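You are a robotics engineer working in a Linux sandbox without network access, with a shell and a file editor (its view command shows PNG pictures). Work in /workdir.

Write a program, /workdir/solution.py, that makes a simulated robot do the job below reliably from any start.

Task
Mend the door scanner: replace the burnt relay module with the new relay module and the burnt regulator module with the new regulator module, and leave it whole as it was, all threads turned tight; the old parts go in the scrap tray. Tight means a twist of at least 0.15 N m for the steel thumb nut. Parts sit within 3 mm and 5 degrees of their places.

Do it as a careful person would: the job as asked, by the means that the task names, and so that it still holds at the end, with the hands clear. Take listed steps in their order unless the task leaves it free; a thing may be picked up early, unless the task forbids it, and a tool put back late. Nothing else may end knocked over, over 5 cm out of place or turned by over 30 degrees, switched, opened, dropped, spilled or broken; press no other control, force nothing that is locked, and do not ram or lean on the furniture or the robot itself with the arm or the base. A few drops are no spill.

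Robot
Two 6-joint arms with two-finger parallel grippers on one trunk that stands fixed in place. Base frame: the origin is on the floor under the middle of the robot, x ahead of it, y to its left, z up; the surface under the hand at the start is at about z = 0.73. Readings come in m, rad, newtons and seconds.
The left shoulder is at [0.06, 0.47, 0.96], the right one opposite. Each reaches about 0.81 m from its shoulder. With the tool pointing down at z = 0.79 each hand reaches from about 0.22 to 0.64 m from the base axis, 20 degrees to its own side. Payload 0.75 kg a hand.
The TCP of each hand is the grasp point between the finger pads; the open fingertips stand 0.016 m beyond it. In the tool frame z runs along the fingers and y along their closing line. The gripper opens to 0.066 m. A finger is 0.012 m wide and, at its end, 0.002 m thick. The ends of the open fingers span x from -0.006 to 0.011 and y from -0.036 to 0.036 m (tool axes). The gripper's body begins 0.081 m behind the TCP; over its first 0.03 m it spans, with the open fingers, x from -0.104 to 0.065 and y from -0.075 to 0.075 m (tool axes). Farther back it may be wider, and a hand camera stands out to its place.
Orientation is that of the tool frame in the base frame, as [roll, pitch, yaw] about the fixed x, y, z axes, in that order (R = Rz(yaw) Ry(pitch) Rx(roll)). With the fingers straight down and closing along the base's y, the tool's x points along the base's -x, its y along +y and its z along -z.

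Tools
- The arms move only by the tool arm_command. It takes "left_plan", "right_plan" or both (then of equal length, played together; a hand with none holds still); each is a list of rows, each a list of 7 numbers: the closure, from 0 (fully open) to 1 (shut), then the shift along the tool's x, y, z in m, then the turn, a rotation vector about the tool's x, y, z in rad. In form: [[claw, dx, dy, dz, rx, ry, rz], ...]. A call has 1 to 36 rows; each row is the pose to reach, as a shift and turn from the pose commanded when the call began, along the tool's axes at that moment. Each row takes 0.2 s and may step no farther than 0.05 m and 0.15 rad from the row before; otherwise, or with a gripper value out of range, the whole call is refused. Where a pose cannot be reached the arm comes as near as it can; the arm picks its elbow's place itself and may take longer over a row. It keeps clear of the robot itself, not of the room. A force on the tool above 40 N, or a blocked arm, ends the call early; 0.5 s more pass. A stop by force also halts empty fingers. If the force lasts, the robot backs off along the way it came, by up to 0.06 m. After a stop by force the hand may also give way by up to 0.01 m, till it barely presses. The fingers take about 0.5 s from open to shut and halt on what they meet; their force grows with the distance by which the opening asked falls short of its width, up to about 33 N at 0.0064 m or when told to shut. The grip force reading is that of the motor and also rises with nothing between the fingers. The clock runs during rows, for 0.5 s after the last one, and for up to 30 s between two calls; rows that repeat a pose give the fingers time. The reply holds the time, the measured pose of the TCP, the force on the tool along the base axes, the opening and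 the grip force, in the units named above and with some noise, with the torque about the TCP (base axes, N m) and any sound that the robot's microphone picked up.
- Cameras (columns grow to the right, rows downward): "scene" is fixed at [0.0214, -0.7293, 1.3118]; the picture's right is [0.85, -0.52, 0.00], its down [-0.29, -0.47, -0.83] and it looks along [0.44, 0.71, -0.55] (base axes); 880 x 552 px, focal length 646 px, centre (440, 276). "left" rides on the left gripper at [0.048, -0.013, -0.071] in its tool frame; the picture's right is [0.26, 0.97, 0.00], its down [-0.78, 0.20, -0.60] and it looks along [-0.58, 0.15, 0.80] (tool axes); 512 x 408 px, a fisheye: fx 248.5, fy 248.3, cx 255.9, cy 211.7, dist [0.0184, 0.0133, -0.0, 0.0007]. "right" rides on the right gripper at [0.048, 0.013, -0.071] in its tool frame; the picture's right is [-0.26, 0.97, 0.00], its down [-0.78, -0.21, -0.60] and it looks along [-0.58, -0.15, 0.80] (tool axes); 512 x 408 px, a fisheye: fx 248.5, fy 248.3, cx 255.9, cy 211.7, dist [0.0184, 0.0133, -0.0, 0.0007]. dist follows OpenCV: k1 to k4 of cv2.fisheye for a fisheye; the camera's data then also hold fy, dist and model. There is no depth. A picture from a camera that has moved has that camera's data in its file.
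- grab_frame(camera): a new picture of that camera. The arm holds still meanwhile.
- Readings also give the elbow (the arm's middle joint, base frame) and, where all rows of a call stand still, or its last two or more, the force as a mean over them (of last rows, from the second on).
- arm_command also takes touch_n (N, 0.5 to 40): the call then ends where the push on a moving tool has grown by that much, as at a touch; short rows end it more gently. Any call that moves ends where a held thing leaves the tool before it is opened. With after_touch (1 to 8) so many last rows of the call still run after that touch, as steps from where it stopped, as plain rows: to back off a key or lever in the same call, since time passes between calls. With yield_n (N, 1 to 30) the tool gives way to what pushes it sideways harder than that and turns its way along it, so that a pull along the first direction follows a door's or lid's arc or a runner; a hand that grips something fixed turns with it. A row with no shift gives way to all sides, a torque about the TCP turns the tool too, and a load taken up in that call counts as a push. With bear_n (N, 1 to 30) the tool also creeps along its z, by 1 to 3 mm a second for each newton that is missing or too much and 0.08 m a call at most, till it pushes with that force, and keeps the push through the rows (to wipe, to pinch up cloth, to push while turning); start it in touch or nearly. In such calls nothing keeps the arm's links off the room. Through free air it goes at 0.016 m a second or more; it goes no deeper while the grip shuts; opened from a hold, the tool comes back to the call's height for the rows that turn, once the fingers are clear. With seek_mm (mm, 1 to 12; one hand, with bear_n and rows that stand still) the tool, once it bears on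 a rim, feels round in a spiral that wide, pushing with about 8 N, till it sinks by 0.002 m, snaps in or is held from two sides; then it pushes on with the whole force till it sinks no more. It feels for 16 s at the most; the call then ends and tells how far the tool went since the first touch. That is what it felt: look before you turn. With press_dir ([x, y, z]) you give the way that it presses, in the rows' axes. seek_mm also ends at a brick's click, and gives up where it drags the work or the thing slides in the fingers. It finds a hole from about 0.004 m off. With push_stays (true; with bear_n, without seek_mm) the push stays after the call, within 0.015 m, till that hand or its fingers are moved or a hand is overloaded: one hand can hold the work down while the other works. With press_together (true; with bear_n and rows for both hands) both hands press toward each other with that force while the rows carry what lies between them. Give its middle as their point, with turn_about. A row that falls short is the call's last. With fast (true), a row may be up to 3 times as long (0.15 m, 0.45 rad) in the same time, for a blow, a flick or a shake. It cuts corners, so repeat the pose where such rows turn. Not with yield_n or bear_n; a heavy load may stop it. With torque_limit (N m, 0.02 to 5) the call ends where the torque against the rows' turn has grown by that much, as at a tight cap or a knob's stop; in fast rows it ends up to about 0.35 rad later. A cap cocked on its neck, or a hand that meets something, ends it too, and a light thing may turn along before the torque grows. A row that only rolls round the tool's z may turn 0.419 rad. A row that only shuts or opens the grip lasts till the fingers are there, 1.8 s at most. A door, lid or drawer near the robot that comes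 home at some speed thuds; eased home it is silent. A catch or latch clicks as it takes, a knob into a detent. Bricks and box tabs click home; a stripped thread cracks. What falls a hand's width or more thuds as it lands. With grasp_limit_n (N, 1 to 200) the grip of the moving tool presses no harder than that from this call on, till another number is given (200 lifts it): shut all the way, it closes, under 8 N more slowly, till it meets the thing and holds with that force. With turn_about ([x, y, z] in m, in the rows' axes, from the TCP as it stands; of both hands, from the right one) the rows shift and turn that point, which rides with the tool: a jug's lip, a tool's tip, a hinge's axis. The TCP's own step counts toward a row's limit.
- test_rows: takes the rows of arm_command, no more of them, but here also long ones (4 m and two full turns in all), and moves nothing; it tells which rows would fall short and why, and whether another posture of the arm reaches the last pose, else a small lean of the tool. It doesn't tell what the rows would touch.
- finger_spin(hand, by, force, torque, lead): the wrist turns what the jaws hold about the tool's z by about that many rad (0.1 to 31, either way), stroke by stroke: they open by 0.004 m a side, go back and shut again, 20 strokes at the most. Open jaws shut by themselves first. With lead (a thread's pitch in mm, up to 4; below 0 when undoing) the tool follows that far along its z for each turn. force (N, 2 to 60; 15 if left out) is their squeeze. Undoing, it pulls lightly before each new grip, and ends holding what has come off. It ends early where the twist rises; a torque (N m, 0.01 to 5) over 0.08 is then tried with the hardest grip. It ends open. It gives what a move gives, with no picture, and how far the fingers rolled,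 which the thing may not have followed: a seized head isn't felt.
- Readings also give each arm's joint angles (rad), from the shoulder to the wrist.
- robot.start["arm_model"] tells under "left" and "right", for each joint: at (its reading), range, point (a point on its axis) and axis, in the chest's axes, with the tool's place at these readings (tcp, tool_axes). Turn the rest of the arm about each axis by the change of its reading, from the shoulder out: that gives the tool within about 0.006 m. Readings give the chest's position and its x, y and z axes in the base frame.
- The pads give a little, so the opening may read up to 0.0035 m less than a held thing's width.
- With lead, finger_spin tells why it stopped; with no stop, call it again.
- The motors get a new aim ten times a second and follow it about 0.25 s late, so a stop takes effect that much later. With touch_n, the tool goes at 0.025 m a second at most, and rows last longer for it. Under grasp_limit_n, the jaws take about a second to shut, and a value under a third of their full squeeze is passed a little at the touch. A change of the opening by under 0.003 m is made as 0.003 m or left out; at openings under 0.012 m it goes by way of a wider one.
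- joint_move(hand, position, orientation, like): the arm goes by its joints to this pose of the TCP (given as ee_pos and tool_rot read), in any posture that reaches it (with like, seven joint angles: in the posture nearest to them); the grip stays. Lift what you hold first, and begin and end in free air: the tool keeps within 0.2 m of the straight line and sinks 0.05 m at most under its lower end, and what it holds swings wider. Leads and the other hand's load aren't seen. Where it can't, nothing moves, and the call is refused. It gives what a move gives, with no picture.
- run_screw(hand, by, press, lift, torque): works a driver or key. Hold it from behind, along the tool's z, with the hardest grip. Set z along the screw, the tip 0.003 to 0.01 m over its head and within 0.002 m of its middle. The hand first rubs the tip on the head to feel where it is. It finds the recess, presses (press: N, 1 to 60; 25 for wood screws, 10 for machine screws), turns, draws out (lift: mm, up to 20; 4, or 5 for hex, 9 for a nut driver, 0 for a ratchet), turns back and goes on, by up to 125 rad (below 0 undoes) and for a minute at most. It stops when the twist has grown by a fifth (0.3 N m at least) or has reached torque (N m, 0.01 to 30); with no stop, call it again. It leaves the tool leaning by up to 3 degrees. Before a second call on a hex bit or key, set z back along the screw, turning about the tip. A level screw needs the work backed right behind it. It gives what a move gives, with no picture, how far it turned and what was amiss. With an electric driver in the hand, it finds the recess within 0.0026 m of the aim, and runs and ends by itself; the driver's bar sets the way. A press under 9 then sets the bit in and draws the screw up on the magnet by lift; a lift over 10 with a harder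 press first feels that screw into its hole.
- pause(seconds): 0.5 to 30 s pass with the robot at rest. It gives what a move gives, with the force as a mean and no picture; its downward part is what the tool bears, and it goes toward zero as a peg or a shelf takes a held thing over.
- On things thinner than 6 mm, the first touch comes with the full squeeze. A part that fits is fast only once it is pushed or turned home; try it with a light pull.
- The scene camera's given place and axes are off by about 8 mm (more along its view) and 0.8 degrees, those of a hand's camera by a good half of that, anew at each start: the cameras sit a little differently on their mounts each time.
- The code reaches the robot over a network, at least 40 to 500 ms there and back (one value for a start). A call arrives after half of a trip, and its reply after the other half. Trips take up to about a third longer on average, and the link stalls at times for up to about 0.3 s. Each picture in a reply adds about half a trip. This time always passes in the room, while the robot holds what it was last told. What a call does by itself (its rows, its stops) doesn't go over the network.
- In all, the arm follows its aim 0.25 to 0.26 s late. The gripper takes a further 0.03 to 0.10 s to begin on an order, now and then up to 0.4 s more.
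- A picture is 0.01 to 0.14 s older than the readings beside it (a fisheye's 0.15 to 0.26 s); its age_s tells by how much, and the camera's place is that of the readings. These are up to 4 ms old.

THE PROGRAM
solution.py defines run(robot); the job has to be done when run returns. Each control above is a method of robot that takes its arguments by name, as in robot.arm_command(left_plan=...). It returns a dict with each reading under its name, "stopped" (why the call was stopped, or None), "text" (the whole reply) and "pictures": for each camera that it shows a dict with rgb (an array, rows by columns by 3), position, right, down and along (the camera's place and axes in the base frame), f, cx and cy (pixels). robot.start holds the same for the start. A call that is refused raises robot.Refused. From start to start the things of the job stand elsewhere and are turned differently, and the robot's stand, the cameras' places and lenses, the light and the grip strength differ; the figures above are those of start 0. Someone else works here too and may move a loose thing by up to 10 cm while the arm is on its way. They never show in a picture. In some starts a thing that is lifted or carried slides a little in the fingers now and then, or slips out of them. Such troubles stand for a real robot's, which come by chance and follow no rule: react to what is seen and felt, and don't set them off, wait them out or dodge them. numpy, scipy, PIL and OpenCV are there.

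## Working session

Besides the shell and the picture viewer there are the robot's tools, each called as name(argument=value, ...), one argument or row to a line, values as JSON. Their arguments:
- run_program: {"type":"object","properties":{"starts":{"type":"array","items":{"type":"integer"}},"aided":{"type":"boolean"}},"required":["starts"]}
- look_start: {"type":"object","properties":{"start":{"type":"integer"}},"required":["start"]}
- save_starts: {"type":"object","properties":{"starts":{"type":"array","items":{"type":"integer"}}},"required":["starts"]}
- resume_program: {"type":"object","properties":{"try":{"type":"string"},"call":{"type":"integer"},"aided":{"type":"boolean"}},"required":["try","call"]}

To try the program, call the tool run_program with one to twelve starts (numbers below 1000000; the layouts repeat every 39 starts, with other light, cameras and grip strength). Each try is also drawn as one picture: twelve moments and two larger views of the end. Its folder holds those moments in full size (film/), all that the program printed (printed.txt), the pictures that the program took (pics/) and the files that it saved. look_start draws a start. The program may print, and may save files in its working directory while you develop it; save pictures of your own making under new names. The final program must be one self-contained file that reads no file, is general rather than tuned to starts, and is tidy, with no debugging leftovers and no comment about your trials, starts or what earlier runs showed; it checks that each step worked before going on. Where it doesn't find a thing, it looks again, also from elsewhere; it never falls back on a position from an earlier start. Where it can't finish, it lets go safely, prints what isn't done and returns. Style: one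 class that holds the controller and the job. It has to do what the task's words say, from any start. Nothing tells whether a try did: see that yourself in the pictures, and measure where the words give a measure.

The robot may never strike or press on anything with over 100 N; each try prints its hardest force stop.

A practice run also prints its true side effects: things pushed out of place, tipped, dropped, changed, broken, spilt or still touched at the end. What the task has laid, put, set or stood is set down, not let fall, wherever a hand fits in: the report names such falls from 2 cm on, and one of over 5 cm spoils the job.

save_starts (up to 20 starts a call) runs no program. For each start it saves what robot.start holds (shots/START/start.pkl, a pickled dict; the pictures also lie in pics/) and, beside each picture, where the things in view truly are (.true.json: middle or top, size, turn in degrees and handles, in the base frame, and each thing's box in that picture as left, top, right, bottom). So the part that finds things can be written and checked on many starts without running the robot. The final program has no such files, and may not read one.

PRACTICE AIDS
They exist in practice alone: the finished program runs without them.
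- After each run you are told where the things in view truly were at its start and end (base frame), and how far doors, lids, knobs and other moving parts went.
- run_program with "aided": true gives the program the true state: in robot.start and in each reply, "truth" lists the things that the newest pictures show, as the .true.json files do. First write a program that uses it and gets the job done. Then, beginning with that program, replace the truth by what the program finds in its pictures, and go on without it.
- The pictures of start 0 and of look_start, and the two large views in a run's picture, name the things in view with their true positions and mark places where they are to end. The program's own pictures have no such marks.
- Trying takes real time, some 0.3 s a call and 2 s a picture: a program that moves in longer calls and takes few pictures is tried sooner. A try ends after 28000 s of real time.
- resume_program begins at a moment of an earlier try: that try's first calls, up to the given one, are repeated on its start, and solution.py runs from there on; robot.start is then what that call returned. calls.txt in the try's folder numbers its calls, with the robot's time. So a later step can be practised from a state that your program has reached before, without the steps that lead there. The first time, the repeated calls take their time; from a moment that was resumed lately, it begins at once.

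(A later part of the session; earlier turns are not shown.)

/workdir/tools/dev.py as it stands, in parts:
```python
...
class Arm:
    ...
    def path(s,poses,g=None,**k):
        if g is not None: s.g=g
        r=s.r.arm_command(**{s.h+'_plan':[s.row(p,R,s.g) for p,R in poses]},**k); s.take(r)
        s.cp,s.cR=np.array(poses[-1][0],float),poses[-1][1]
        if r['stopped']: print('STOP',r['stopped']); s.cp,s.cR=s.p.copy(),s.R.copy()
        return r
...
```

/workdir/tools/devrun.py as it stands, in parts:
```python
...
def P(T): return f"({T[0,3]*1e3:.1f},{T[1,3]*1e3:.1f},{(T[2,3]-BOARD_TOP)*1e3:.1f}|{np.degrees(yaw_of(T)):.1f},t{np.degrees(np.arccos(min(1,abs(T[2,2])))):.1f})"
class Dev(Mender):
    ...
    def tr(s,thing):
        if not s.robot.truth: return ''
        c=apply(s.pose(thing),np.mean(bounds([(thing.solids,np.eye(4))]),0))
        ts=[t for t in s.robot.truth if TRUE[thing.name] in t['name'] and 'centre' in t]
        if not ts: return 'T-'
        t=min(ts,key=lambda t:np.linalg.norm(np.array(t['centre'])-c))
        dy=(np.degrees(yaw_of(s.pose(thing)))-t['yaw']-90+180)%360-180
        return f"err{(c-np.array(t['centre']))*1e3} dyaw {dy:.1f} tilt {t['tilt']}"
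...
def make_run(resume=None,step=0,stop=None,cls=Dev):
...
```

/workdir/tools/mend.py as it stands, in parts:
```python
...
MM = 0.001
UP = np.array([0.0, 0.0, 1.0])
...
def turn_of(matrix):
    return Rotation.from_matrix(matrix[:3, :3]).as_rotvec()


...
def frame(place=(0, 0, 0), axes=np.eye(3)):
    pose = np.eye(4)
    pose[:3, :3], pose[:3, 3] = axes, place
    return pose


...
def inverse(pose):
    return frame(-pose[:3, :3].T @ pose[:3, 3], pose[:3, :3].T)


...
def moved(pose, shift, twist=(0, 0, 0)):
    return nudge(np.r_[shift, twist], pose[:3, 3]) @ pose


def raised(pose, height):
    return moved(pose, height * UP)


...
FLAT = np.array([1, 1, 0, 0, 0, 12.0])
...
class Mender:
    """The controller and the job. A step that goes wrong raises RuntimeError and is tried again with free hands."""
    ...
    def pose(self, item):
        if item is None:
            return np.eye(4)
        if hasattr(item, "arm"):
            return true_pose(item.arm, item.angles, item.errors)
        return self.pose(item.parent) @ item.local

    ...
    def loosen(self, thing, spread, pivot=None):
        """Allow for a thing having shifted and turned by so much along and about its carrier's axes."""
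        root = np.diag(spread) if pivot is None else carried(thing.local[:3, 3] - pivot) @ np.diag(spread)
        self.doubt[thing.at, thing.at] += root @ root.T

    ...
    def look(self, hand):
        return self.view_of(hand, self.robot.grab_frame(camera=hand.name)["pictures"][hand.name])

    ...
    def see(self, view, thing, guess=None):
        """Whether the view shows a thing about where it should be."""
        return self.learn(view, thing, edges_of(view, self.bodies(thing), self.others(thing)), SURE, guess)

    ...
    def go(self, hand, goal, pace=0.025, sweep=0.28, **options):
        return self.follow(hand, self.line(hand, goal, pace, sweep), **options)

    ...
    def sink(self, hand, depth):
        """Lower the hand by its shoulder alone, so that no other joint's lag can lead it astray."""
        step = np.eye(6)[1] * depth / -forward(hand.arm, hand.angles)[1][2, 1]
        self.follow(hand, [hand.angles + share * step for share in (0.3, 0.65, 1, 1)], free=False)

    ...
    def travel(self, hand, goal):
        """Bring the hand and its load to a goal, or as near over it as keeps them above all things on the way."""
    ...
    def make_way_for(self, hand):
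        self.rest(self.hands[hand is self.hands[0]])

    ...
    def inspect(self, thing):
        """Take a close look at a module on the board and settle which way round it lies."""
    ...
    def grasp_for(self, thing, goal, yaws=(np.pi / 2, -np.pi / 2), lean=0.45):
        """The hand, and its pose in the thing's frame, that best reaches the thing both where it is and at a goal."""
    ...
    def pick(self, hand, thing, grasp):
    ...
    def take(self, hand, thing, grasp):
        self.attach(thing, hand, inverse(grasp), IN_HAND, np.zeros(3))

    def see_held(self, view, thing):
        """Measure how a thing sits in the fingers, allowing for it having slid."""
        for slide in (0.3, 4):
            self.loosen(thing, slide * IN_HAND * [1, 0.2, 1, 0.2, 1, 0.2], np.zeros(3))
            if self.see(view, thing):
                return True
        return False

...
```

```bash
cd /workdir; git init -q . 2>/dev/null; printf 'runs\nshots\npics\nstart0\nview\n__pycache__\n' > .gitignore; git add -A >/dev/null; git commit -qm "first full run" ; grep -n "STEP\|Trouble\|HEARD\|STOPP" runs/023_start2/printed.txt | cut -c1-150; awk '/STEP 6/{f=1} /STEP 16/{f=0} f' runs/023_start2/printed.txt | grep -v "see . \(left\|right\):" | cut -c1-150 | head -220
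```

```text
1:#0 ===== STEP 0 survey [] t=0
61:#27 ===== STEP 1 bring_scanner [] t=46
95:#74 ===== STEP 2 calibrate ['left'] t=107
108:#85 ===== STEP 3 calibrate ['right'] t=124
121:#95 ===== STEP 4 take_off_nut ['left nut'] t=140
162:#185 ===== STEP 5 take_off_nut ['right nut'] t=294
203:#260 ===== STEP 6 take_off ['cover'] t=433
217:#277 ===== STEP 7 take_off ['coil board'] t=456
231:#297 ===== STEP 8 take_off ['clamp'] t=484
245:#320 ===== STEP 9 scrap ['burnt relay', 0.033] t=515
259:   #348 HEARD pop
266:#363 ===== STEP 10 plug_in ['new relay'] t=575
289:   #399 HEARD snap
292:#403 ===== STEP 11 scrap ['burnt regulator', -0.033] t=622
306:   #429 HEARD pop
313:#446 ===== STEP 12 plug_in ['new regulator'] t=683
367:Trouble: the new regulator doesn't go in
430:Trouble: the new regulator doesn't go in
459:   #729 HEARD snap
462:#733 ===== STEP 13 put_on ['clamp'] t=1001
479:#764 ===== STEP 14 put_on ['coil board'] t=1039
496:#797 ===== STEP 15 put_on ['cover'] t=1079
513:#832 ===== STEP 16 screw_on ['left nut'] t=1120
561:   #929 STOPPED stopped in row 12 (left hand): the torque grew by the amount asked; the commanded pose is now the measured one
567:#942 ===== STEP 17 screw_on ['right nut'] t=1291
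606:   #1025 STOPPED stopped in row 13 (right hand): the torque grew by the amount asked; the commanded pose is now the measured one
612:#1041 ===== STEP 18 return_scanner [] t=1451
626:#1059 ===== STEP 19 f [] t=1472
#260 ===== STEP 6 take_off ['cover'] t=433
#260 move cover (495.4,-103.2,0.0|0.0,t0.0) 
#260   pick right cover (0.0,0.0,-702.0|0.0,t0.0) 
#264     see r scanner: ok 0.95 d[-0.7 -0.5 -0.3][-0.  -0.  -0.1] (375.4,0.0,0.0|-0.9,t0.0) err[-0.6  1.   0.5] dyaw 0.1 tilt 0
#266     see r scanner: ok 0.96 d[ 0.4 -0.4 -0.3][0.  0.  0.1] (375.8,-0.3,0.0|-0.8,t0.0) err[-0.2  0.7  0.5] dyaw 0.2 tilt 0
#267     settle r 1 calls miss[-0.3  0.2 -0.8][-0.1  0.2  0. ]
#268     settle r 1 calls miss[-0.1 -0.7  0.6][-0.3  0.2  0. ]
#269     grip r 0 () -> 57.2
#269   set_down right cover (495.4,-103.2,0.0|0.0,t0.0) 
#272     see r cover: ok 0.77 d[-0.1 -1.2 -2.2][-0.1  0.1 -0.2] (493.5,-103.8,83.5|0.0,t0.2) err[0.6 1.1 0.5] dyaw 0.0 tilt 0
#273     settle r 1 calls miss[ 0.1 -0.8  1.1][ 0.1 -0.3  0.1]
#274     release right cover None (495.2,-102.0,0.0|-0.1,t0.0) 
#275       grip r 75 () -> 65.9
#277   see r cover: ok 0.88 d[-0.1 -0.  -0. ][-0.  0.  0.] (495.1,-102.0,0.0|-0.1,t0.0) err[1.1 1.  0. ] dyaw 0.9 tilt 0
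#277 ===== STEP 7 take_off ['coil board'] t=456
#277 move coil board (490.4,106.8,0.0|0.0,t0.0) 
#279   pick left coil board (0.0,0.0,-730.7|0.0,t0.0) 
#282     see l scanner: ok 0.79 d[-0.3 -0.1  0.4][0.  0.1 0.2] (375.6,-0.3,0.0|-0.7,t0.0) err[-0.4  0.7  0.5] dyaw 0.3 tilt 0
#284     see l scanner: ok 0.77 d[-0.   0.6 -0.6][ 0.1  0.1 -0.2] (375.7,0.0,0.0|-0.8,t0.0) err[-0.3  1.   0.5] dyaw 0.2 tilt 0
#285     settle l 1 calls miss[ 0.3  0.1 -0.3][ 0.1 -0.1  0. ]
#286     settle l 1 calls miss[-0.2  0.2  0.4][0.1 0.  0.1]
#287     grip l 0 () -> 13.0
#287   set_down left coil board (490.4,106.8,0.0|0.0,t0.0) 
#290     see l coil board: ok 0.75 d[ 0.  -0.2  0.9][ 0.1  0.1 -0. ] (490.4,106.3,82.9|-0.4,t0.3) err[-0.6  0.3  0.4] dyaw 0.6 tilt 0
#293     settle l 3 calls miss[ 0.4  0.4 -1.2][-0.4 -0.1  0. ]
#294     release left coil board None (490.0,107.2,0.0|0.1,t0.0) 
#295       grip l 31 () -> 31.0
#297   see l coil board: ok 0.66 d[-0.5 -0.2  0.4][ 0.2 -0.   0.1] (489.7,107.1,0.0|0.1,t0.0) err[-0.3  1.1  0.5] dyaw 0.1 tilt 0
#297 ===== STEP 8 take_off ['clamp'] t=484
#297 move clamp (270.4,-143.2,0.0|0.0,t0.0) 
#299   pick right clamp (0.0,0.0,-713.0|0.0,t0.0) 
#302     see r scanner: ok 0.73 d[-0.2 -0.1  0.1][0.  0.1 0.1] (375.8,-0.0,0.0|-0.8,t0.0) err[-0.2 -0.   0.5] dyaw 0.2 tilt 0
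#304     see r scanner: ok 0.71 d[ 0.3 -0.2 -0.2][ 0.   0.1 -0. ] (376.1,-0.2,0.0|-0.8,t0.0) err[ 0.1 -0.2  0.5] dyaw 0.2 tilt 0
#305     settle r 1 calls miss[-0.1  0.8  1.3][ 0.1 -0.1  0.1]
#310     settle r 5 calls miss[ 0.3  0.6 -0.2][-0.1  0.2 -0. ]
#311     grip r 0 () -> 16.9
#311   set_down right clamp (270.4,-143.2,0.0|0.0,t0.0) 
#314     see r clamp: ok 0.63 d[ 0.   0.1 -0.3][-0.2 -0.  -0.1] (268.6,-143.2,85.0|-0.3,t0.4) err[ 1.5 -0.2  0.5] dyaw 0.7 tilt 0
#316     settle r 2 calls miss[-0.6  1.5  0.2][ 0.3 -0.2  0. ]
#317     release right clamp None (271.1,-145.4,0.0|0.0,t0.0) 
#318       grip r 35 () -> 34.9
#320   see r clamp: ok 0.77 d[-0.3  0.5  0.1][-0.  0. -0.] (270.9,-145.1,0.0|0.0,t0.0) err[ 0.9 -0.1  0.5] dyaw 0.0 tilt 0
#320 ===== STEP 9 scrap ['burnt relay', 0.033] t=515
#320 look_over right [ 0.3 -0.4  0.7] 0.13 0 
#323 see r scrap tray: ok 0.61 d[ 0.7  1.1 -0.6][ 0.1 -0.  -0.3] (332.3,-417.4,0.0|0.4,t0.0) err[ 3.3 -2.4  0. ] dyaw 0.4 tilt 0
#323 pull right left burnt relay 
#323   hold_down left 0.078 
#327     see l scanner: ok 0.72 d[ 0.2 -0.4  0.2][-0.  -0.  -0.1] (376.3,-0.4,0.0|-0.8,t0.0) err[ 0.3 -0.4  0.5] dyaw 0.2 tilt 0
#329     settle l 2 calls miss[-0.1  1.   0.2][ 0.3 -0.  -0.1]
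#332   pick right burnt relay (1.8,0.0,-725.8|-90.0,t25.8) 
#335     see r scanner: ok 0.68 d[0.3 0.6 0.4][-0.   0.   0.1] (376.5,0.1,0.0|-0.7,t0.0) err[0.5 0.1 0.5] dyaw 0.3 tilt 0
#337     see r scanner: ok 0.66 d[0.  0.2 0.4][-0. -0.  0.] (376.5,0.3,0.0|-0.6,t0.0) err[0.5 0.3 0.5] dyaw 0.4 tilt 0
#344     settle r 7 calls miss[-0.4 -0.2  0. ][ 0.1 -0.2 -0.2]
#345     settle r 1 calls miss[ 0.3  0.5 -0. ][ 0.2 -0.1 -0.1]
#346     grip r 0 () -> 14.4
   #348 HEARD pop
#350   match scanner 0.72 (376.5,0.3,0.6|-1.1,t0.5)
#350 set_down right burnt relay (332.0,-384.4,4.0|0.5,t0.0) 
#354   see r burnt relay: ok 0.41 d[-0.2  0.5  0.3][0.2 0.  0.1] (332.7,-379.5,86.7|0.4,t1.5) err[ 3.5 -0.7  0.7] dyaw 0.4 tilt 2
#357   settle r 3 calls miss[0.2 0.6 0.6][ 0.1 -0.1  0.3]
#358   release right burnt relay None (331.0,-384.2,4.0|-0.1,t0.0) 
#359     grip r 32 () -> 32.4
#363 ===== STEP 10 plug_in ['new relay'] t=575
#363 inspect new relay 
#363   look_over left [0.3 0.  0.7] 0.07 0 
#366   see l new relay: ok 0.89 d[-0.1 -0.5  0.2][-0.  0.  0.] (270.8,0.3,0.0|0.8,t0.0) err[0.8 0.3 0. ] dyaw 0.8 tilt 0
#366   match new relay 0.89 (270.4,0.6,1.1|0.9,t0.4)
#366   match new relay 0.55 (274.1,0.7,1.3|-179.1,t0.3)
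#366 pick left new relay (1.8,0.0,-729.0|0.0,t0.0) 
#368   see l new relay: ok 0.89 d[-0.1  0.2  0.3][-0.   0.   0.1] (270.7,0.5,0.0|1.0,t0.0) err[0.7 0.5 0. ] dyaw 1.0 tilt 0
#370   see l new relay: ok 0.88 d[-0.  -0.   0.4][-0.   0.   0.1] (270.7,0.4,0.0|1.1,t0.0) err[0.7 0.4 0. ] dyaw 1.1 tilt 0
#371   settle l 1 calls miss[-0.1  0.5 -0.3][-0.   0.2  0. ]
#374   settle l 3 calls miss[ 0.1  0.1 -0.2][0.1 0.  0.1]
#375   grip l 0 () -> 14.4
#375 enter left new relay (0.0,28.0,-731.0|0.0,t0.0) 
#378   see l new relay: ok 0.74 d[-0.2  0.9  0.3][0.1 0.2 0.1] (378.3,30.3,76.3|-0.7,t0.3) err[0.3 1.3 1.3] dyaw 0.3 tilt 0
#378   see l scanner: ok 0.78 d[-0.5 -0.4  0.1][ 0.   0.  -0.5] (376.1,-0.1,0.0|-1.1,t0.0) err[1.1 0.9 0.5] dyaw 0.9 tilt 0
#380   see l new relay: ok 0.68 d[-0.  -0.   0.1][-0.1  0.1 -0. ] (371.4,29.2,21.2|-1.3,t1.0) err[0.6 1.2 1.2] dyaw 0.7 tilt 1
#380   see l scanner: ok 0.77 d[0.1 0.  0.1][ 0. -0.  0.] (376.2,-0.1,0.0|-1.1,t0.0) err[1.2 0.9 0.5] dyaw 0.9 tilt 0
#384   settle l 4 calls miss[-0.1 -0.3 -0.3][-0.2 -0.1  0. ]
#386   see l new relay: ok 0.69 d[-0.1  0.   0.1][-0.1  0.1 -0. ] (377.7,27.2,18.8|-1.2,t0.6) err[0.8 1.1 0.8] dyaw 0.8 tilt 1
#386   see l scanner: ok 0.72 d[-0.1 -0.1  0.1][-0.  0. -0.] (376.2,-0.2,0.0|-1.1,t0.0) err[1.2 0.8 0.5] dyaw 0.9 tilt 0
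#393   settle l 7 calls miss[ 0.2 -1.2  0.2][-0.2 -0.1  0. ]
#395   see l new relay: ok 0.68 d[-0.  0.  0.][-0.   0.1 -0. ] (376.4,28.4,15.0|-1.1,t0.5) err[0.5 1.3 1. ] dyaw 0.9 tilt 1
   #399 HEARD snap
#401 release left new relay scanner (0.0,28.0,-731.0|0.0,t0.0) 
#402   grip l 32 () -> 32.4
#403 ===== STEP 11 scrap ['burnt regulator', -0.033] t=622
#403 look_over right [ 0.3 -0.4  0.7] 0.13 0 
#408 see r scrap tray: ok 0.65 d[ 0.1  2.1 -0.1][ 0.1  0.  -0.1] (332.2,-415.8,0.0|0.4,t0.0) err[ 3.2 -0.8  0. ] dyaw 0.4 tilt 0
#408 pull right left burnt regulator 
#408   hold_down left 0.021 
#412     see l scanner: ok 0.66 d[-0.  -0.6  0.3][-0.   0.1 -0. ] (376.2,-0.6,0.0|-1.2,t0.0) err[0.2 0.4 0.5] dyaw 0.8 tilt 0
#415     settle l 3 calls miss[ 0.9 -0.3  0. ][ 0.  -0.2 -0.3]
#418   pick right burnt regulator (2.1,3.1,-725.8|-90.0,t25.8) 
#421     see r scanner: ok 0.59 d[-0.1  0.6  0.3][ 0.   0.1 -0. ] (376.2,-0.2,0.0|-1.2,t0.0) err[0.2 0.8 0.5] dyaw 0.8 tilt 0
#423     see r scanner: ok 0.68 d[-0.   0.   0.2][0.  0.1 0.1] (376.3,-0.1,0.0|-1.1,t0.0) err[0.3 0.9 0.5] dyaw 0.9 tilt 0
#424     settle r 1 calls miss[-0.3  0.6  0.1][ 0.1 -0.1  0.2]
#427     settle r 3 calls miss[ 0.1 -0.4 -0.4][ 0.2 -0.1 -0.1]
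#428     grip r 0 () -> 13.7
   #429 HEARD pop
#431   match scanner 0.69 (376.4,-0.0,0.4|-1.1,t0.5)
#431 set_down right burnt regulator (332.2,-448.9,4.0|0.4,t0.0) 
#435   see r burnt regulator: ok 0.63 d[ 0.  -1.  -0.2][ 0.3 -0.  -0. ] (333.9,-444.9,85.5|0.8,t1.5) err[ 3.8 -1.2  1.5] dyaw 0.8 tilt 1
#440   settle r 5 calls miss[-0.9 -0.5 -0.1][0.8 0.4 0.1]
#441   release right burnt regulator None (332.3,-448.5,4.0|0.3,t0.0) 
#442     grip r 32 () -> 31.7
#446 ===== STEP 12 plug_in ['new regulator'] t=683
#446 inspect new regulator 
#446   look_over left [0.3 0.2 0.7] 0.07 0 
#449   see l new regulator: ok 0.91 d[ 0.5  0.1 -0.2][ 0.  -0.2 -0. ] (339.5,182.0,0.2|-143.4,t0.2) err[-1.5  1.1  0.2] dyaw 0.6 tilt 0
#449   match new regulator 0.91 (339.6,182.0,0.0|-143.4,t0.2)
#449   match new regulator 0.62 (339.6,182.0,0.1|36.7,t0.4)
#449 pick left new regulator (2.1,3.1,-728.3|90.0,t8.6) 
#451   see l new regulator: ok 0.88 d[ 0.1 -0.2  0.1][-0.  -0.  -0.1] (339.6,181.9,0.2|-143.5,t0.2) err[-1.4  0.9  0.2] dyaw 0.5 tilt 0
#453   see l new regulator: ok 0.84 d[ 0.  -0.2 -0.2][ 0.  -0.1  0. ] (339.6,181.7,0.1|-143.4,t0.2) err[-1.4  0.8  0.1] dyaw 0.6 tilt 0
#455   settle l 2 calls miss[ 0.6 -0.4  0.1][-0.1 -0.2 -0.1]
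#457   settle l 2 calls miss[-0.   0.1  0.9][-0.3 -0.2 -0. ]
#458   grip l 0 () -> 13.7
#458 enter left new regulator (0.0,-29.0,-731.0|0.0,t0.0) 
#462   see l new regulator: ok 0.69 d[ 0.1 -0.  -0.1][ 0.  -0.1 -0. ] (376.6,-30.2,81.7|-0.9,t0.5) err[0.5 0.8 0.7] dyaw 0.1 tilt 1
#462   see l scanner: ok 0.65 d[ 0.2 -1.7  0.1][-0.1 -0.  -0.1] (376.4,-1.4,0.0|-1.2,t0.0) err[ 0.4 -0.4  0.5] dyaw 0.8 tilt 0
#464   see l new regulator: ok 0.67 d[0.  0.1 0.5][ 0.4 -0.1  0. ] (375.2,-29.2,26.8|-1.1,t0.5) err[1.1 0.8 0.8] dyaw -0.1 tilt 0
#464   see l scanner: ok 0.59 d[-0.5  1.3  0.3][-0.  0.  0.] (376.0,-0.3,0.0|-1.2,t0.0) err[-0.   0.7  0.5] dyaw 0.8 tilt 0
#466   settle l 2 calls miss[-0.5 -0.   0.5][ 0.1 -0.1  0. ]
#468   see l new regulator: ok 0.67 d[ 0.  -0.   0.2][ 0. -0. -0.] (376.0,-30.4,19.0|-1.1,t0.3) err[1.  0.6 1. ] dyaw -0.1 tilt 1
#468   see l scanner: ok 0.56 d[0.2 0.3 0.4][-0.   0.1  0. ] (376.1,-0.1,0.0|-1.2,t0.0) err[0.1 0.9 0.5] dyaw 0.8 tilt 0
#474   settle l 6 calls miss[-0.5 -0.2 -0.2][-0.1 -0.1  0. ]
#476   see l new regulator: ok 0.63 d[0.  0.  0.1][ 0.1 -0.   0. ] (375.9,-29.5,17.8|-1.1,t0.4) err[0.9 0.4 0.8] dyaw -0.1 tilt 0
#476   see l scanner: ok 0.57 d[-0.  -0.   0.3][-0.   0.1  0. ] (376.1,-0.0,0.0|-1.2,t0.0) err[0.1 1.  0.5] dyaw 0.8 tilt 0
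#483   settle l 7 calls miss[-0.7  0.7 -1.1][ 0.2  0.1 -0.2]
#485   see l new regulator: ok 0.62 d[0. 0. 0.][0.1 0.  0. ] (376.1,-31.3,19.4|-1.0,t0.1) err[1.2 0.8 0.4] dyaw -0.0 tilt 1
#485   see l scanner: ok 0.55 d[-0.1 -0.1  0.3][-0.  0.  0.] (376.1,-0.1,0.0|-1.2,t0.0) err[0.1 0.9 0.5] dyaw 0.8 tilt 0
#492   settle l 7 calls miss[-0.7  1.2  0.1][0.4 0.3 0. ]
#494   see l new regulator: ok 0.64 d[-0.  -0.   0.1][0.1 0.  0. ] (376.5,-29.6,18.4|-1.1,t0.3) err[0.5 0.5 0.4] dyaw -0.1 tilt 1
#494   see l scanner: ok 0.56 d[-0.1  0.1  0.1][-0.  0. -0.] (376.1,0.0,0.0|-1.2,t0.0) err[0.1 1.  0.5] dyaw 0.8 tilt 0
#501   settle l 7 calls miss[ 0.4 -0.7  0.5][-0.1  0.  -0.1]
#503   see l new regulator: ok 0.64 d[ 0. -0.  0.][-0.  0.  0.] (375.2,-29.6,18.0|-1.0,t0.2) err[1.1 0.4 1. ] dyaw -0.0 tilt 0
#503   see l scanner: ok 0.55 d[-0.1 -0.2  0.2][-0.  0.  0.] (376.0,-0.1,0.0|-1.2,t0.0) err[0.  0.9 0.5] dyaw 0.8 tilt 0
#510   settle l 7 calls miss[ 0.5 -0.5  1.1][-0.   0.2 -0.1]
#512   see l new regulator: ok 0.6 d[0. 0. 0.][0.1 0.  0. ] (376.7,-30.1,18.5|-1.0,t0.1) err[0.6 0.9 0.5] dyaw -0.0 tilt 0
#512   see l scanner: ok 0.57 d[0.3 0.2 0.1][-0.  0.  0.] (376.3,0.1,0.0|-1.2,t0.0) err[0.3 1.1 0.5] dyaw 0.8 tilt 0
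#519   settle l 7 calls miss[-0.8  1.8 -2.8][ 0.1 -0.2  0. ]
#521   see l new regulator: ok 0.62 d[ 0.  0. -0.][ 0. -0.  0.] (376.2,-29.6,18.1|-1.1,t0.4) err[1.3 0.4 1.1] dyaw -0.1 tilt 1
#521   see l scanner: ok 0.56 d[-0.2 -0.1  0.2][-0.  0. -0.] (376.2,0.0,0.0|-1.2,t0.0) err[0.2 1.  0.5] dyaw 0.8 tilt 0
#527   settle l 6 calls miss[-0.1 -0.4  0. ][-0.1  0.1  0.1]
#529   see l new regulator: ok 0.66 d[ 0.  0. -0.][0. 0. 0.] (375.3,-30.1,18.3|-1.2,t0.3) err[1.3 0.8 0.3] dyaw 0.8 tilt 0
#529   see l scanner: ok 0.56 d[-0.1 -0.   0.1][ 0.  0. -0.] (376.2,0.0,0.0|-1.3,t0.0) err[0.2 1.  0.5] dyaw 0.7 tilt 0
#536   settle l 7 calls miss[ 0.3 -0.2 -0.1][-0.  -0.1  0.1]
#538   see l new regulator: ok 0.65 d[-0.   0.   0.1][0.1 0.  0. ] (376.9,-28.4,18.6|-1.1,t0.3) err[0.9 0.5 0.6] dyaw -0.1 tilt 0
#538   see l scanner: ok 0.56 d[ 0.  -0.2  0.1][-0.  0. -0.] (376.2,-0.1,0.0|-1.3,t0.0) err[0.2 0.9 0.5] dyaw 0.7 tilt 0
#543   settle l 5 calls miss[0.1 0.1 0.6][-0.   0.1 -0. ]
#545   see l new regulator: ok 0.68 d[ 0.  0. -0.][0.1 0.  0. ] (375.2,-28.6,17.8|-1.2,t0.2) err[1.2 0.4 0.8] dyaw 0.8 tilt 0
#545   see l scanner: ok 0.57 d[-0.1  0.1  0.1][ 0.  0. -0.] (376.1,-0.0,0.0|-1.3,t0.0) err[0.1 1.  0.5] dyaw 0.7 tilt 0
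#550   settle l 5 calls miss[-0.2 -0.3  0.3][ 0.   0.1 -0. ]
#552   see l new regulator: ok 0.65 d[-0. -0.  0.][0. 0. 0.] (377.1,-31.4,19.5|-1.2,t0.1) err[1.1 0.6 0.5] dyaw 0.8 tilt 0
#552   see l scanner: ok 0.56 d[ 0.  -0.3  0.3][-0.  0.  0.] (376.2,-0.2,0.0|-1.3,t0.0) err[0.2 0.8 0.5] dyaw 0.7 tilt 0
#556   settle l 4 calls miss[-0.2 -0.4  0. ][-0.2  0.1  0.1]
#558   see l new regulator: ok 0.66 d[0. 0. 0.][ 0. -0.  0.] (376.6,-27.4,19.1|-1.3,t0.2) err[0.6 0.6 1.1] dyaw 0.7 tilt 0
#558   see l scanner: ok 0.55 d[-0.   0.1  0.1][-0.  0. -0.] (376.2,-0.1,0.0|-1.3,t0.0) err[0.2 0.9 0.5] dyaw 0.7 tilt 0
Trouble: the new regulator doesn't go in
#558 free_hands 
#558   set_down left new regulator (270.4,1.8,0.0|0.0,t0.0) 
#561     see l new regulator: ok 0.69 d[-0. -0. -0.][0. 0. 0.] (271.0,2.0,34.4|-0.3,t0.4) err[ 0.9 -0.   0.4] dyaw 0.7 tilt 1
#563     settle l 2 calls miss[-1.1 -0.4  1. ][ 0.2  0.  -0.3]
#564     release left new regulator None (271.6,2.3,0.0|0.3,t0.0) 
#565       grip l 32 () -> 31.7
#567   grip l 50 () -> 49.7
#569   grip r 50 () -> 49.7
#573 seek [] 
#573 inspect new regulator 
#573   look_over left [0.3 0.  0.7] 0.07 0 
#575   see l new regulator: ok 0.87 d[ 0.1 -0.4  0.1][-0. -0. -0.] (271.7,2.0,0.0|0.3,t0.0) err[0.7 0.  0. ] dyaw 0.3 tilt 0
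#575   match new regulator 0.89 (271.6,2.2,0.8|0.3,t0.5)
#575   match new regulator 0.52 (271.6,2.2,0.9|-179.8,t0.5)
#576 pick right new regulator (2.1,3.1,-729.0|0.0,t0.0) 
#579   see r new regulator: ok 0.71 d[-0.2  0.7  0.2][0.  0.  0.1] (271.5,2.5,0.0|0.4,t0.0) err[0.5 0.5 0. ] dyaw 0.4 tilt 0
#581   see r new regulator: ok 0.78 d[ 0.  -0.2  0.2][ 0.   0.  -0.1] (271.5,2.3,0.0|0.3,t0.0) err[0.5 0.3 0. ] dyaw 0.3 tilt 0
#589   settle r 8 calls miss[ 0.8 -0.2 -0.6][ 0.6 -0.1  0.1]
#596   settle r 7 calls miss[-0.6 -0.5  0.3][ 0.   0.1 -0.3]
#597   grip r 0 () -> 13.7
#597 enter right new regulator (0.0,-29.0,-731.0|0.0,t0.0) 
#600   see r new regulator: ok 0.74 d[ 0.  -0.8  0.4][ 0.4 -0.   0. ] (374.2,-27.1,41.6|-1.2,t0.7) err[0.3 0.8 0.6] dyaw 0.8 tilt 0
#600   see r scanner: ok 0.69 d[-0.1 -0.3  0.2][ 0.   0.  -0.1] (376.1,-0.3,0.0|-1.4,t0.0) err[0.1 0.7 0.5] dyaw 0.6 tilt 0
#602   see r new regulator: ok 0.74 d[ 0.  -0.   0.1][ 0.1 -0.   0. ] (375.8,-29.4,27.0|-1.1,t0.3) err[ 0.8  0.6 -0. ] dyaw 0.9 tilt 0
#602   see r scanner: ok 0.73 d[0.1 0.1 0.1][0. 0. 0.] (376.2,-0.2,0.0|-1.4,t0.0) err[0.2 0.8 0.5] dyaw 0.6 tilt 0
#607   settle r 5 calls miss[ 0.1 -0.   0.1][ 0.   0.  -0.1]
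#609   see r new regulator: ok 0.8 d[ 0.  -0.   0.1][ 0.1 -0.1 -0. ] (375.2,-28.8,17.5|-1.2,t0.1) err[0.1 0.2 0.5] dyaw 0.8 tilt 1
#609   see r scanner: ok 0.66 d[-0.1  0.  -0. ][0. 0. 0.] (376.1,-0.2,0.0|-1.4,t0.0) err[0.1 0.8 0.5] dyaw 0.6 tilt 0
#612   settle r 3 calls miss[ 0.4 -0.2 -0.1][-0.  -0.  -0.1]
#614   see r new regulator: ok 0.81 d[0.  0.  0.1][ 0.1 -0.1 -0. ] (375.2,-29.6,16.0|-1.2,t0.3) err[0.2 0.4 1. ] dyaw 0.8 tilt 1
#614   see r scanner: ok 0.67 d[ 0.2 -0.1  0.2][ 0.  0. -0.] (376.2,-0.3,0.0|-1.4,t0.0) err[0.2 0.7 0.5] dyaw 0.6 tilt 0
#618   settle r 4 calls miss[ 0.1 -0.4  0.1][-0.   0.2 -0.1]
#620   see r new regulator: ok 0.82 d[ 0.  -0.   0.1][ 0.1 -0.  -0. ] (375.1,-29.8,16.0|-1.2,t0.1) err[1.  0.3 1. ] dyaw 0.8 tilt 1
#620   see r scanner: ok 0.66 d[-0.1 -0.2 -0.1][ 0.  0. -0.] (376.2,-0.5,0.0|-1.4,t0.0) err[0.2 0.5 0.5] dyaw 0.6 tilt 0
#627   settle r 7 calls miss[-0.5  0.2  0.2][ 0.1  0.1 -0. ]
#629   see r new regulator: ok 0.79 d[-0.  -0.   0.1][ 0.1 -0.   0. ] (376.1,-28.5,18.6|-1.2,t0.1) err[0.1 0.5 0.6] dyaw 0.8 tilt 1
#629   see r scanner: ok 0.69 d[-0.1  0.1  0.1][0. 0. 0.] (376.1,-0.4,0.0|-1.4,t0.0) err[0.1 0.6 0.5] dyaw 0.6 tilt 0
#632   settle r 3 calls miss[0.1 0.2 0.7][ 0.2 -0.2  0.1]
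#634   see r new regulator: ok 0.81 d[-0.   0.   0.1][ 0.1 -0.  -0. ] (375.0,-29.7,16.1|-1.3,t0.3) err[0.1 0.4 1.1] dyaw 0.7 tilt 1
#634   see r scanner: ok 0.65 d[-0.1  0.   0.2][ 0.  0. -0.] (376.1,-0.4,0.0|-1.4,t0.0) err[0.1 0.6 0.5] dyaw 0.6 tilt 0
#637   settle r 3 calls miss[ 0.2 -0.1 -0.2][ 0.   0.  -0.1]
#639   see r new regulator: ok 0.81 d[-0.  0. -0.][ 0. -0.  0.] (376.0,-28.9,18.8|-1.1,t0.2) err[1.  0.1 0.8] dyaw 0.9 tilt 1
#639   see r scanner: ok 0.69 d[ 0.1 -0.1  0.3][ 0.   0.  -0.1] (376.2,-0.5,0.0|-1.4,t0.0) err[1.2 0.5 0.5] dyaw 0.6 tilt 0
#643   settle r 4 calls miss[-0.1  0.3  0.4][ 0.   0.2 -0.1]
#645   see r new regulator: ok 0.76 d[-0.  0.  0.][ 0.1 -0.  -0. ] (376.0,-26.9,19.6|-1.2,t0.3) err[1.  0.1 0.6] dyaw 0.8 tilt 1
#645   see r scanner: ok 0.7 d[-0.1 -0.   0.2][0. 0. 0.] (376.1,-0.5,0.0|-1.4,t0.0) err[1.1 0.5 0.5] dyaw 0.6 tilt 0
#653   settle r 8 calls miss[-0.1  0.4  1.1][-0.1 -0.1 -0. ]
#655   see r new regulator: ok 0.81 d[-0.  0.  0.][ 0.1 -0.  -0. ] (374.7,-30.1,18.2|-1.4,t0.3) err[ 0.7 -0.1  1.2] dyaw 0.6 tilt 1
#655   see r scanner: ok 0.69 d[-0.1 -0.3  0.1][ 0.  0. -0.] (376.1,-0.7,0.0|-1.4,t0.0) err[1.1 0.3 0.5] dyaw 0.6 tilt 0
#658   settle r 3 calls miss[0.4 0.1 0.3][ 0.  -0.2 -0.1]
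#660   see r new regulator: ok 0.79 d[-0.   0.  -0.1][ 0.1 -0.   0. ] (376.9,-28.4,19.7|-1.2,t0.2) err[ 1.  -0.3  0.7] dyaw 0.8 tilt 1
#660   see r scanner: ok 0.68 d[-0.  -0.1  0.2][0. 0. 0.] (376.1,-0.7,0.0|-1.4,t0.0) err[1.1 0.3 0.5] dyaw 0.6 tilt 0
#666   settle r 6 calls miss[-0.   0.3 -0.5][ 0.1 -0.1  0.1]
#668   see r new regulator: ok 0.81 d[-0. -0.  0.][-0.1  0.   0. ] (373.8,-28.1,19.5|-1.5,t0.3) err[ 0.8 -0.   1.5] dyaw 0.5 tilt 1
#668   see r scanner: ok 0.68 d[0.2 0.2 0.3][ 0.  0. -0.] (376.2,-0.6,0.0|-1.5,t0.0) err[1.2 0.4 0.5] dyaw 0.5 tilt 0
#675   settle r 7 calls miss[0.4 0.4 0.4][ 0.  -0.1 -0. ]
#677   see r new regulator: ok 0.78 d[-0.   0.  -0.1][-0. -0.  0.] (376.4,-31.1,19.3|-1.3,t0.2) err[ 0.4 -0.1  0.3] dyaw 0.7 tilt 1
#677   see r scanner: ok 0.67 d[-0.4  0.   0.1][0. 0. 0.] (376.0,-0.6,0.0|-1.4,t0.0) err[1.  0.4 0.5] dyaw 0.6 tilt 0
#682   settle r 5 calls miss[-0.3  0.4  0.2][0.1 0.1 0.2]bash: git: command not found
bash: git: command not found
```

View /workdir/runs/023_start2/film.png

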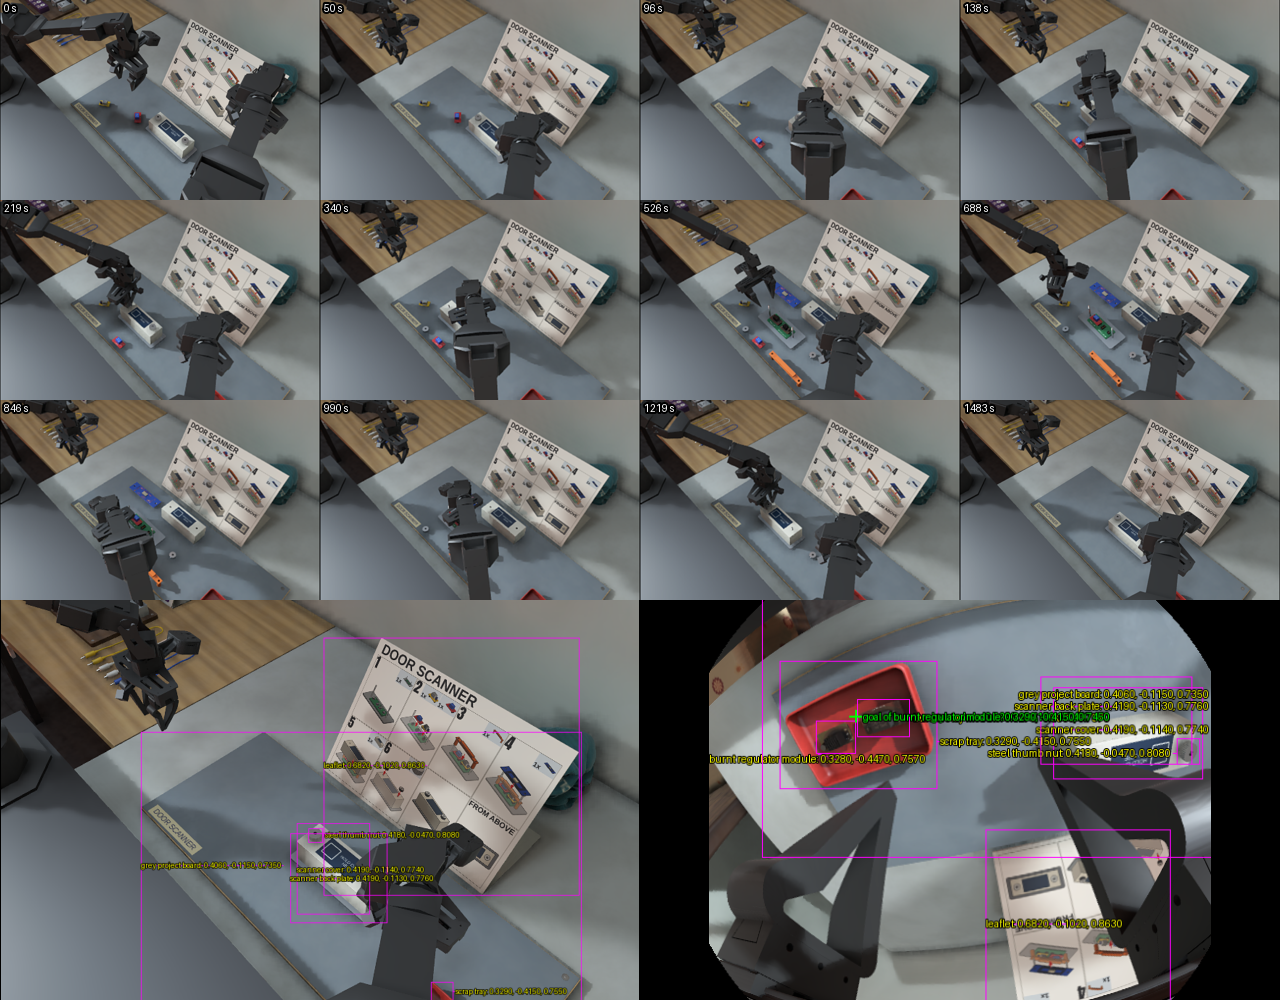

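```bash
cd /workdir; mkdir -p backup; cp tools/mend.py backup/mend_023.py; cat > solution.py <<'E'
import sys; sys.path.insert(0,'/workdir/tools')
from devrun import *
class X(Dev):
    def learn(s,*a,**k): return Mender.learn(s,*a,**k)
    def settle(s,*a,**k): return Mender.settle(s,*a,**k)
    def plug_in(s,thing):
        s.inspect(thing)
        hand, grasp = s.grasp_for(thing, s.pose(s.scanner) @ thing.seat)
        s.make_way_for(hand); s.pick(hand, thing, grasp); s.take(hand, thing, grasp)
        mouth = frame((0, 0, thing.mouth)) @ thing.seat
        s.travel(hand, raised(s.pose(s.scanner) @ mouth,0.02) @ inverse(thing.local))
        def rel(tag):
            v=s.look(hand); s.see_held(v,thing); s.loosen(s.scanner,0.0005*FLAT); s.see(v,s.scanner)
            d=inverse(s.pose(s.scanner)@thing.seat)@s.pose(thing)
            return f"{tag} {d[:3,3]*1e3} {np.degrees(turn_of(d))} {s.tr(thing)[:22]}"
        for off in [(0,0),(1,0),(-1,0),(0,1),(0,-1),(0,0),(1.5,0),(-1.5,0),(0,1.5),(0,-1.5),(0,0)]:
            s.go(hand, raised(s.pose(s.scanner) @ mouth,0.008) @ inverse(thing.local),free=False); rel('')
            goal=s.pose(s.scanner)@frame((off[0]*MM,off[1]*MM,0))@mouth
            n=s.robot.n
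            s.settle(hand, raised(goal,0.003) @ inverse(thing.local), near=0.0005, point=thing.local[:3, 3])
            print(off,s.robot.n-n,rel('above'))
            s.sink(hand,0.006); print('    ',rel('sunk '))
            for f in (5,10):
                s.go(hand, raised(goal,-0.003) @ inverse(thing.local), free=False, lift=-f); print('    ',rel(f'f{f:3d} '),hand.force)
            for a in range(6):
                w=np.array([np.cos(a*2.1),np.sin(a*2.1),0])*0.002*(a<5)
                s.go(hand, moved(goal,w-0.003*UP) @ inverse(thing.local), free=False, lift=-8)
            print('    ',rel('wiggl'),hand.force,P(s.pose(s.scanner)))
run=make_run('023_start2',12,13,X)
E
```

```text
(no output)
```

resume_program(
  try="023_start2",
  call=446,
  aided=true,
)

```text
start 2: the program ran to its end; ended at 940 s after 260 calls; force stops 0; side effects: door plate was pushed out of place; picture: runs/024_start2/film.png
truly, at the start (base frame, m): scanner cover middle [0.418, -0.115, 0.774], turned -90.0 degrees; new relay module middle [0.392, 0.037, 0.753], turned 49.0 degrees; new regulator module middle [0.341, 0.181, 0.753], turned 126.0 degrees; steel thumb nut middle [0.418, -0.049, 0.808], turned -90.0 degrees; steel thumb nut middle [0.418, -0.181, 0.808], turned -90.0 degrees; door scrap top [0.329, -0.415, 0.745], turned -90.0 degrees; scanner back plate middle [0.418, -0.115, 0.776], turned -90.0 degrees; scrap tray middle [0.329, -0.415, 0.755], turned -90.0 degrees; grey project board middle [0.406, -0.115, 0.735], turned -90.0 degrees; leaflet middle [0.682, -0.102, 0.863], turned -91.0 degrees
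truly, at the end (base frame, m): module clamp middle [0.27, -0.145, 0.76], turned -90.0 degrees; coil board middle [0.49, 0.106, 0.748], turned -90.0 degrees; scanner cover middle [0.494, -0.103, 0.768], turned -91.0 degrees; new relay module middle [0.361, 0.051, 0.763], turned -92.0 degrees; new regulator module middle [0.377, 0.2, 0.753], turned -91.0 degrees; steel thumb nut middle [0.27, 0.077, 0.748], turned 141.0 degrees; steel thumb nut middle [0.374, -0.17, 0.748], turned 144.0 degrees; burnt relay module middle [0.327, -0.383, 0.757], turned -91.0 degrees; burnt regulator module middle [0.328, -0.447, 0.757], turned -90.0 degrees; door scrap top [0.329, -0.415, 0.745], turned -90.0 degrees; scrap tray middle [0.329, -0.415, 0.755], turned -90.0 degrees; grey project board middle [0.406, -0.115, 0.735], turned -90.0 degrees; scanner back plate middle [0.36, 0.023, 0.776], turned -92.0 degrees; leaflet middle [0.682, -0.102, 0.863], turned -91.0 degrees
 0.2 0.9] dyaw  [0.0, 0.8, 5.8] (367.2,13.4,0.0|-1.2,t0.0)
(1.5, 0) 1 above [ 2.  -0.3 10.9] [-0.2  0.2  0.1] err[1.5 0.9 0.9] dyaw 
     sunk  [ 1.8 -0.3  8.8] [0.  0.3 0.1] err[1.4 1.  0.8] dyaw 
     f  5  [-0.3  0.2  2.4] [ 0.4  0.1 -0.3] err[1.  0.6 0.4] dyaw  [2.6, -2.6, 3.5]
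     f 10  [-0.3  0.2  1.6] [ 0.2  0.3 -0.2] err[1.  0.6 0.6] dyaw  [6.0, -11.1, -1.4]
     wiggl [-0.6  0.6  1.5] [ 0.   0.1 -0.1] err[1.  1.  0.5] dyaw  [-3.8, 4.9, 5.3] (366.1,15.4,0.0|-1.2,t0.0)
(-1.5, 0) 6 above [-1.7 -0.8 10.7] [ 0.  -0.1  0.1] err[1.2 1.1 0.7] dyaw 
     sunk  [-1.8 -0.9  8.6] [0.2 0.  0.2] err[ 1.1  0.  -0.4] dy
     f  5  [-0.2  0.1  1.8] [0.2 0.  0.2] err[ 0.6 -0.  -0.2] dy [1.2, -2.0, 3.5]
     f 10  [-0.1  0.2  1.8] [ 0.3 -0.  -0.1] err[0.8 0.1 0.8] dyaw  [5.2, -7.0, 0.8]
     wiggl [-0.8  1.   2.5] [ 0.3  0.3 -0.1] err[1.1 0.4 0.5] dyaw  [-1.2, 2.4, -1.9] (364.4,18.4,0.0|-1.1,t0.0)
(0, 1.5) 4 above [ 0.7  1.6 10.9] [-0.2  0.1  0. ] err[0.9 1.  0.9] dyaw 
     sunk  [1.1 1.6 8.8] [-0.1 -0.  -0. ] err[1.2 0.9 0.8] dyaw 
     f  5  [0.9 0.6 7.9] [-0.  -0.  -0.1] err[1.2 0.8 0.9] dyaw  [-4.4, 8.0, 9.8]
     f 10  [0.7 0.5 7.7] [ 0.  -0.1 -0.1] err[1.  0.6 0.7] dyaw  [-0.1, -0.1, 14.3]
     wiggl [-0.7  1.1  2.9] [ 0.4  0.2 -0.1] err[ 0.6  1.  -0.1] dy [0.7, -2.6, -2.4] (362.9,20.9,0.0|-1.1,t0.0)
(0, -1.5) 4 above [-0.1 -1.8 10.4] [ 0.  0. -0.] err[ 0.6 -0.   0.4] dy
     sunk  [ 1.1 -2.7  9. ] [ 0.2 -0.  -0.1] err[0.7 0.3 0. ] dyaw 
     f  5  [ 1.3 -2.9  8.9] [ 0.1 -0.1 -0.1] err[0.8 0.1 0.9] dyaw  [-0.3, 1.3, 15.2]
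     f 10  [ 1.4 -3.   9. ] [ 0.  -0.2 -0.1] err[ 1.1 -0.   1. ] dy [1.5, -2.1, 18.3]
     wiggl [-0.3  0.1  1.9] [ 0.6  0.1 -0.2] err[1.3 0.1 0.9] dyaw  [-2.9, 5.6, 5.5] (362.1,22.1,0.0|-1.1,t0.0)
(0, 0) 3 above [-0.1 -0.1 11.4] [ 0.  -0.1  0.3] err[1.2 0.2 0.4] dyaw 
     sunk  [-0.2  0.9  8.3] [ 0.3 -0.1  0.3] err[1.1 0.2 0.3] dyaw 
     f  5  [-0.2  0.3  2.8] [ 0.3 -0.2 -0.3] err[1.  0.8 0.8] dyaw  [0.6, -1.4, 3.2]
     f 10  [-0.3  0.3  2.2] [ 0.1  0.  -0.3] err[0.9 1.  0.2] dyaw  [3.2, -5.7, -1.2]
     wiggl [-0.5  0.6  3.2] [ 0.4  0.3 -0.2] err[1.3 1.1 0.2] dyaw  [-1.8, 1.2, -2.7] (361.3,23.5,0.0|-1.2,t0.0)
#690 ===== STEP 13 f [] t=913
#690 free_hands 
#690   set_down left new regulator (375.4,201.8,0.0|0.0,t0.0) 
#698     release left new regulator None (375.8,201.5,0.0|-0.4,t0.0) 
#699       grip l 32 () -> 31.7
#701   grip l 50 () -> 49.7
#703   grip r 50 () -> 49.7
The scanner is mended.
END calls 706 time 939.5 cpu 15.18108521
```

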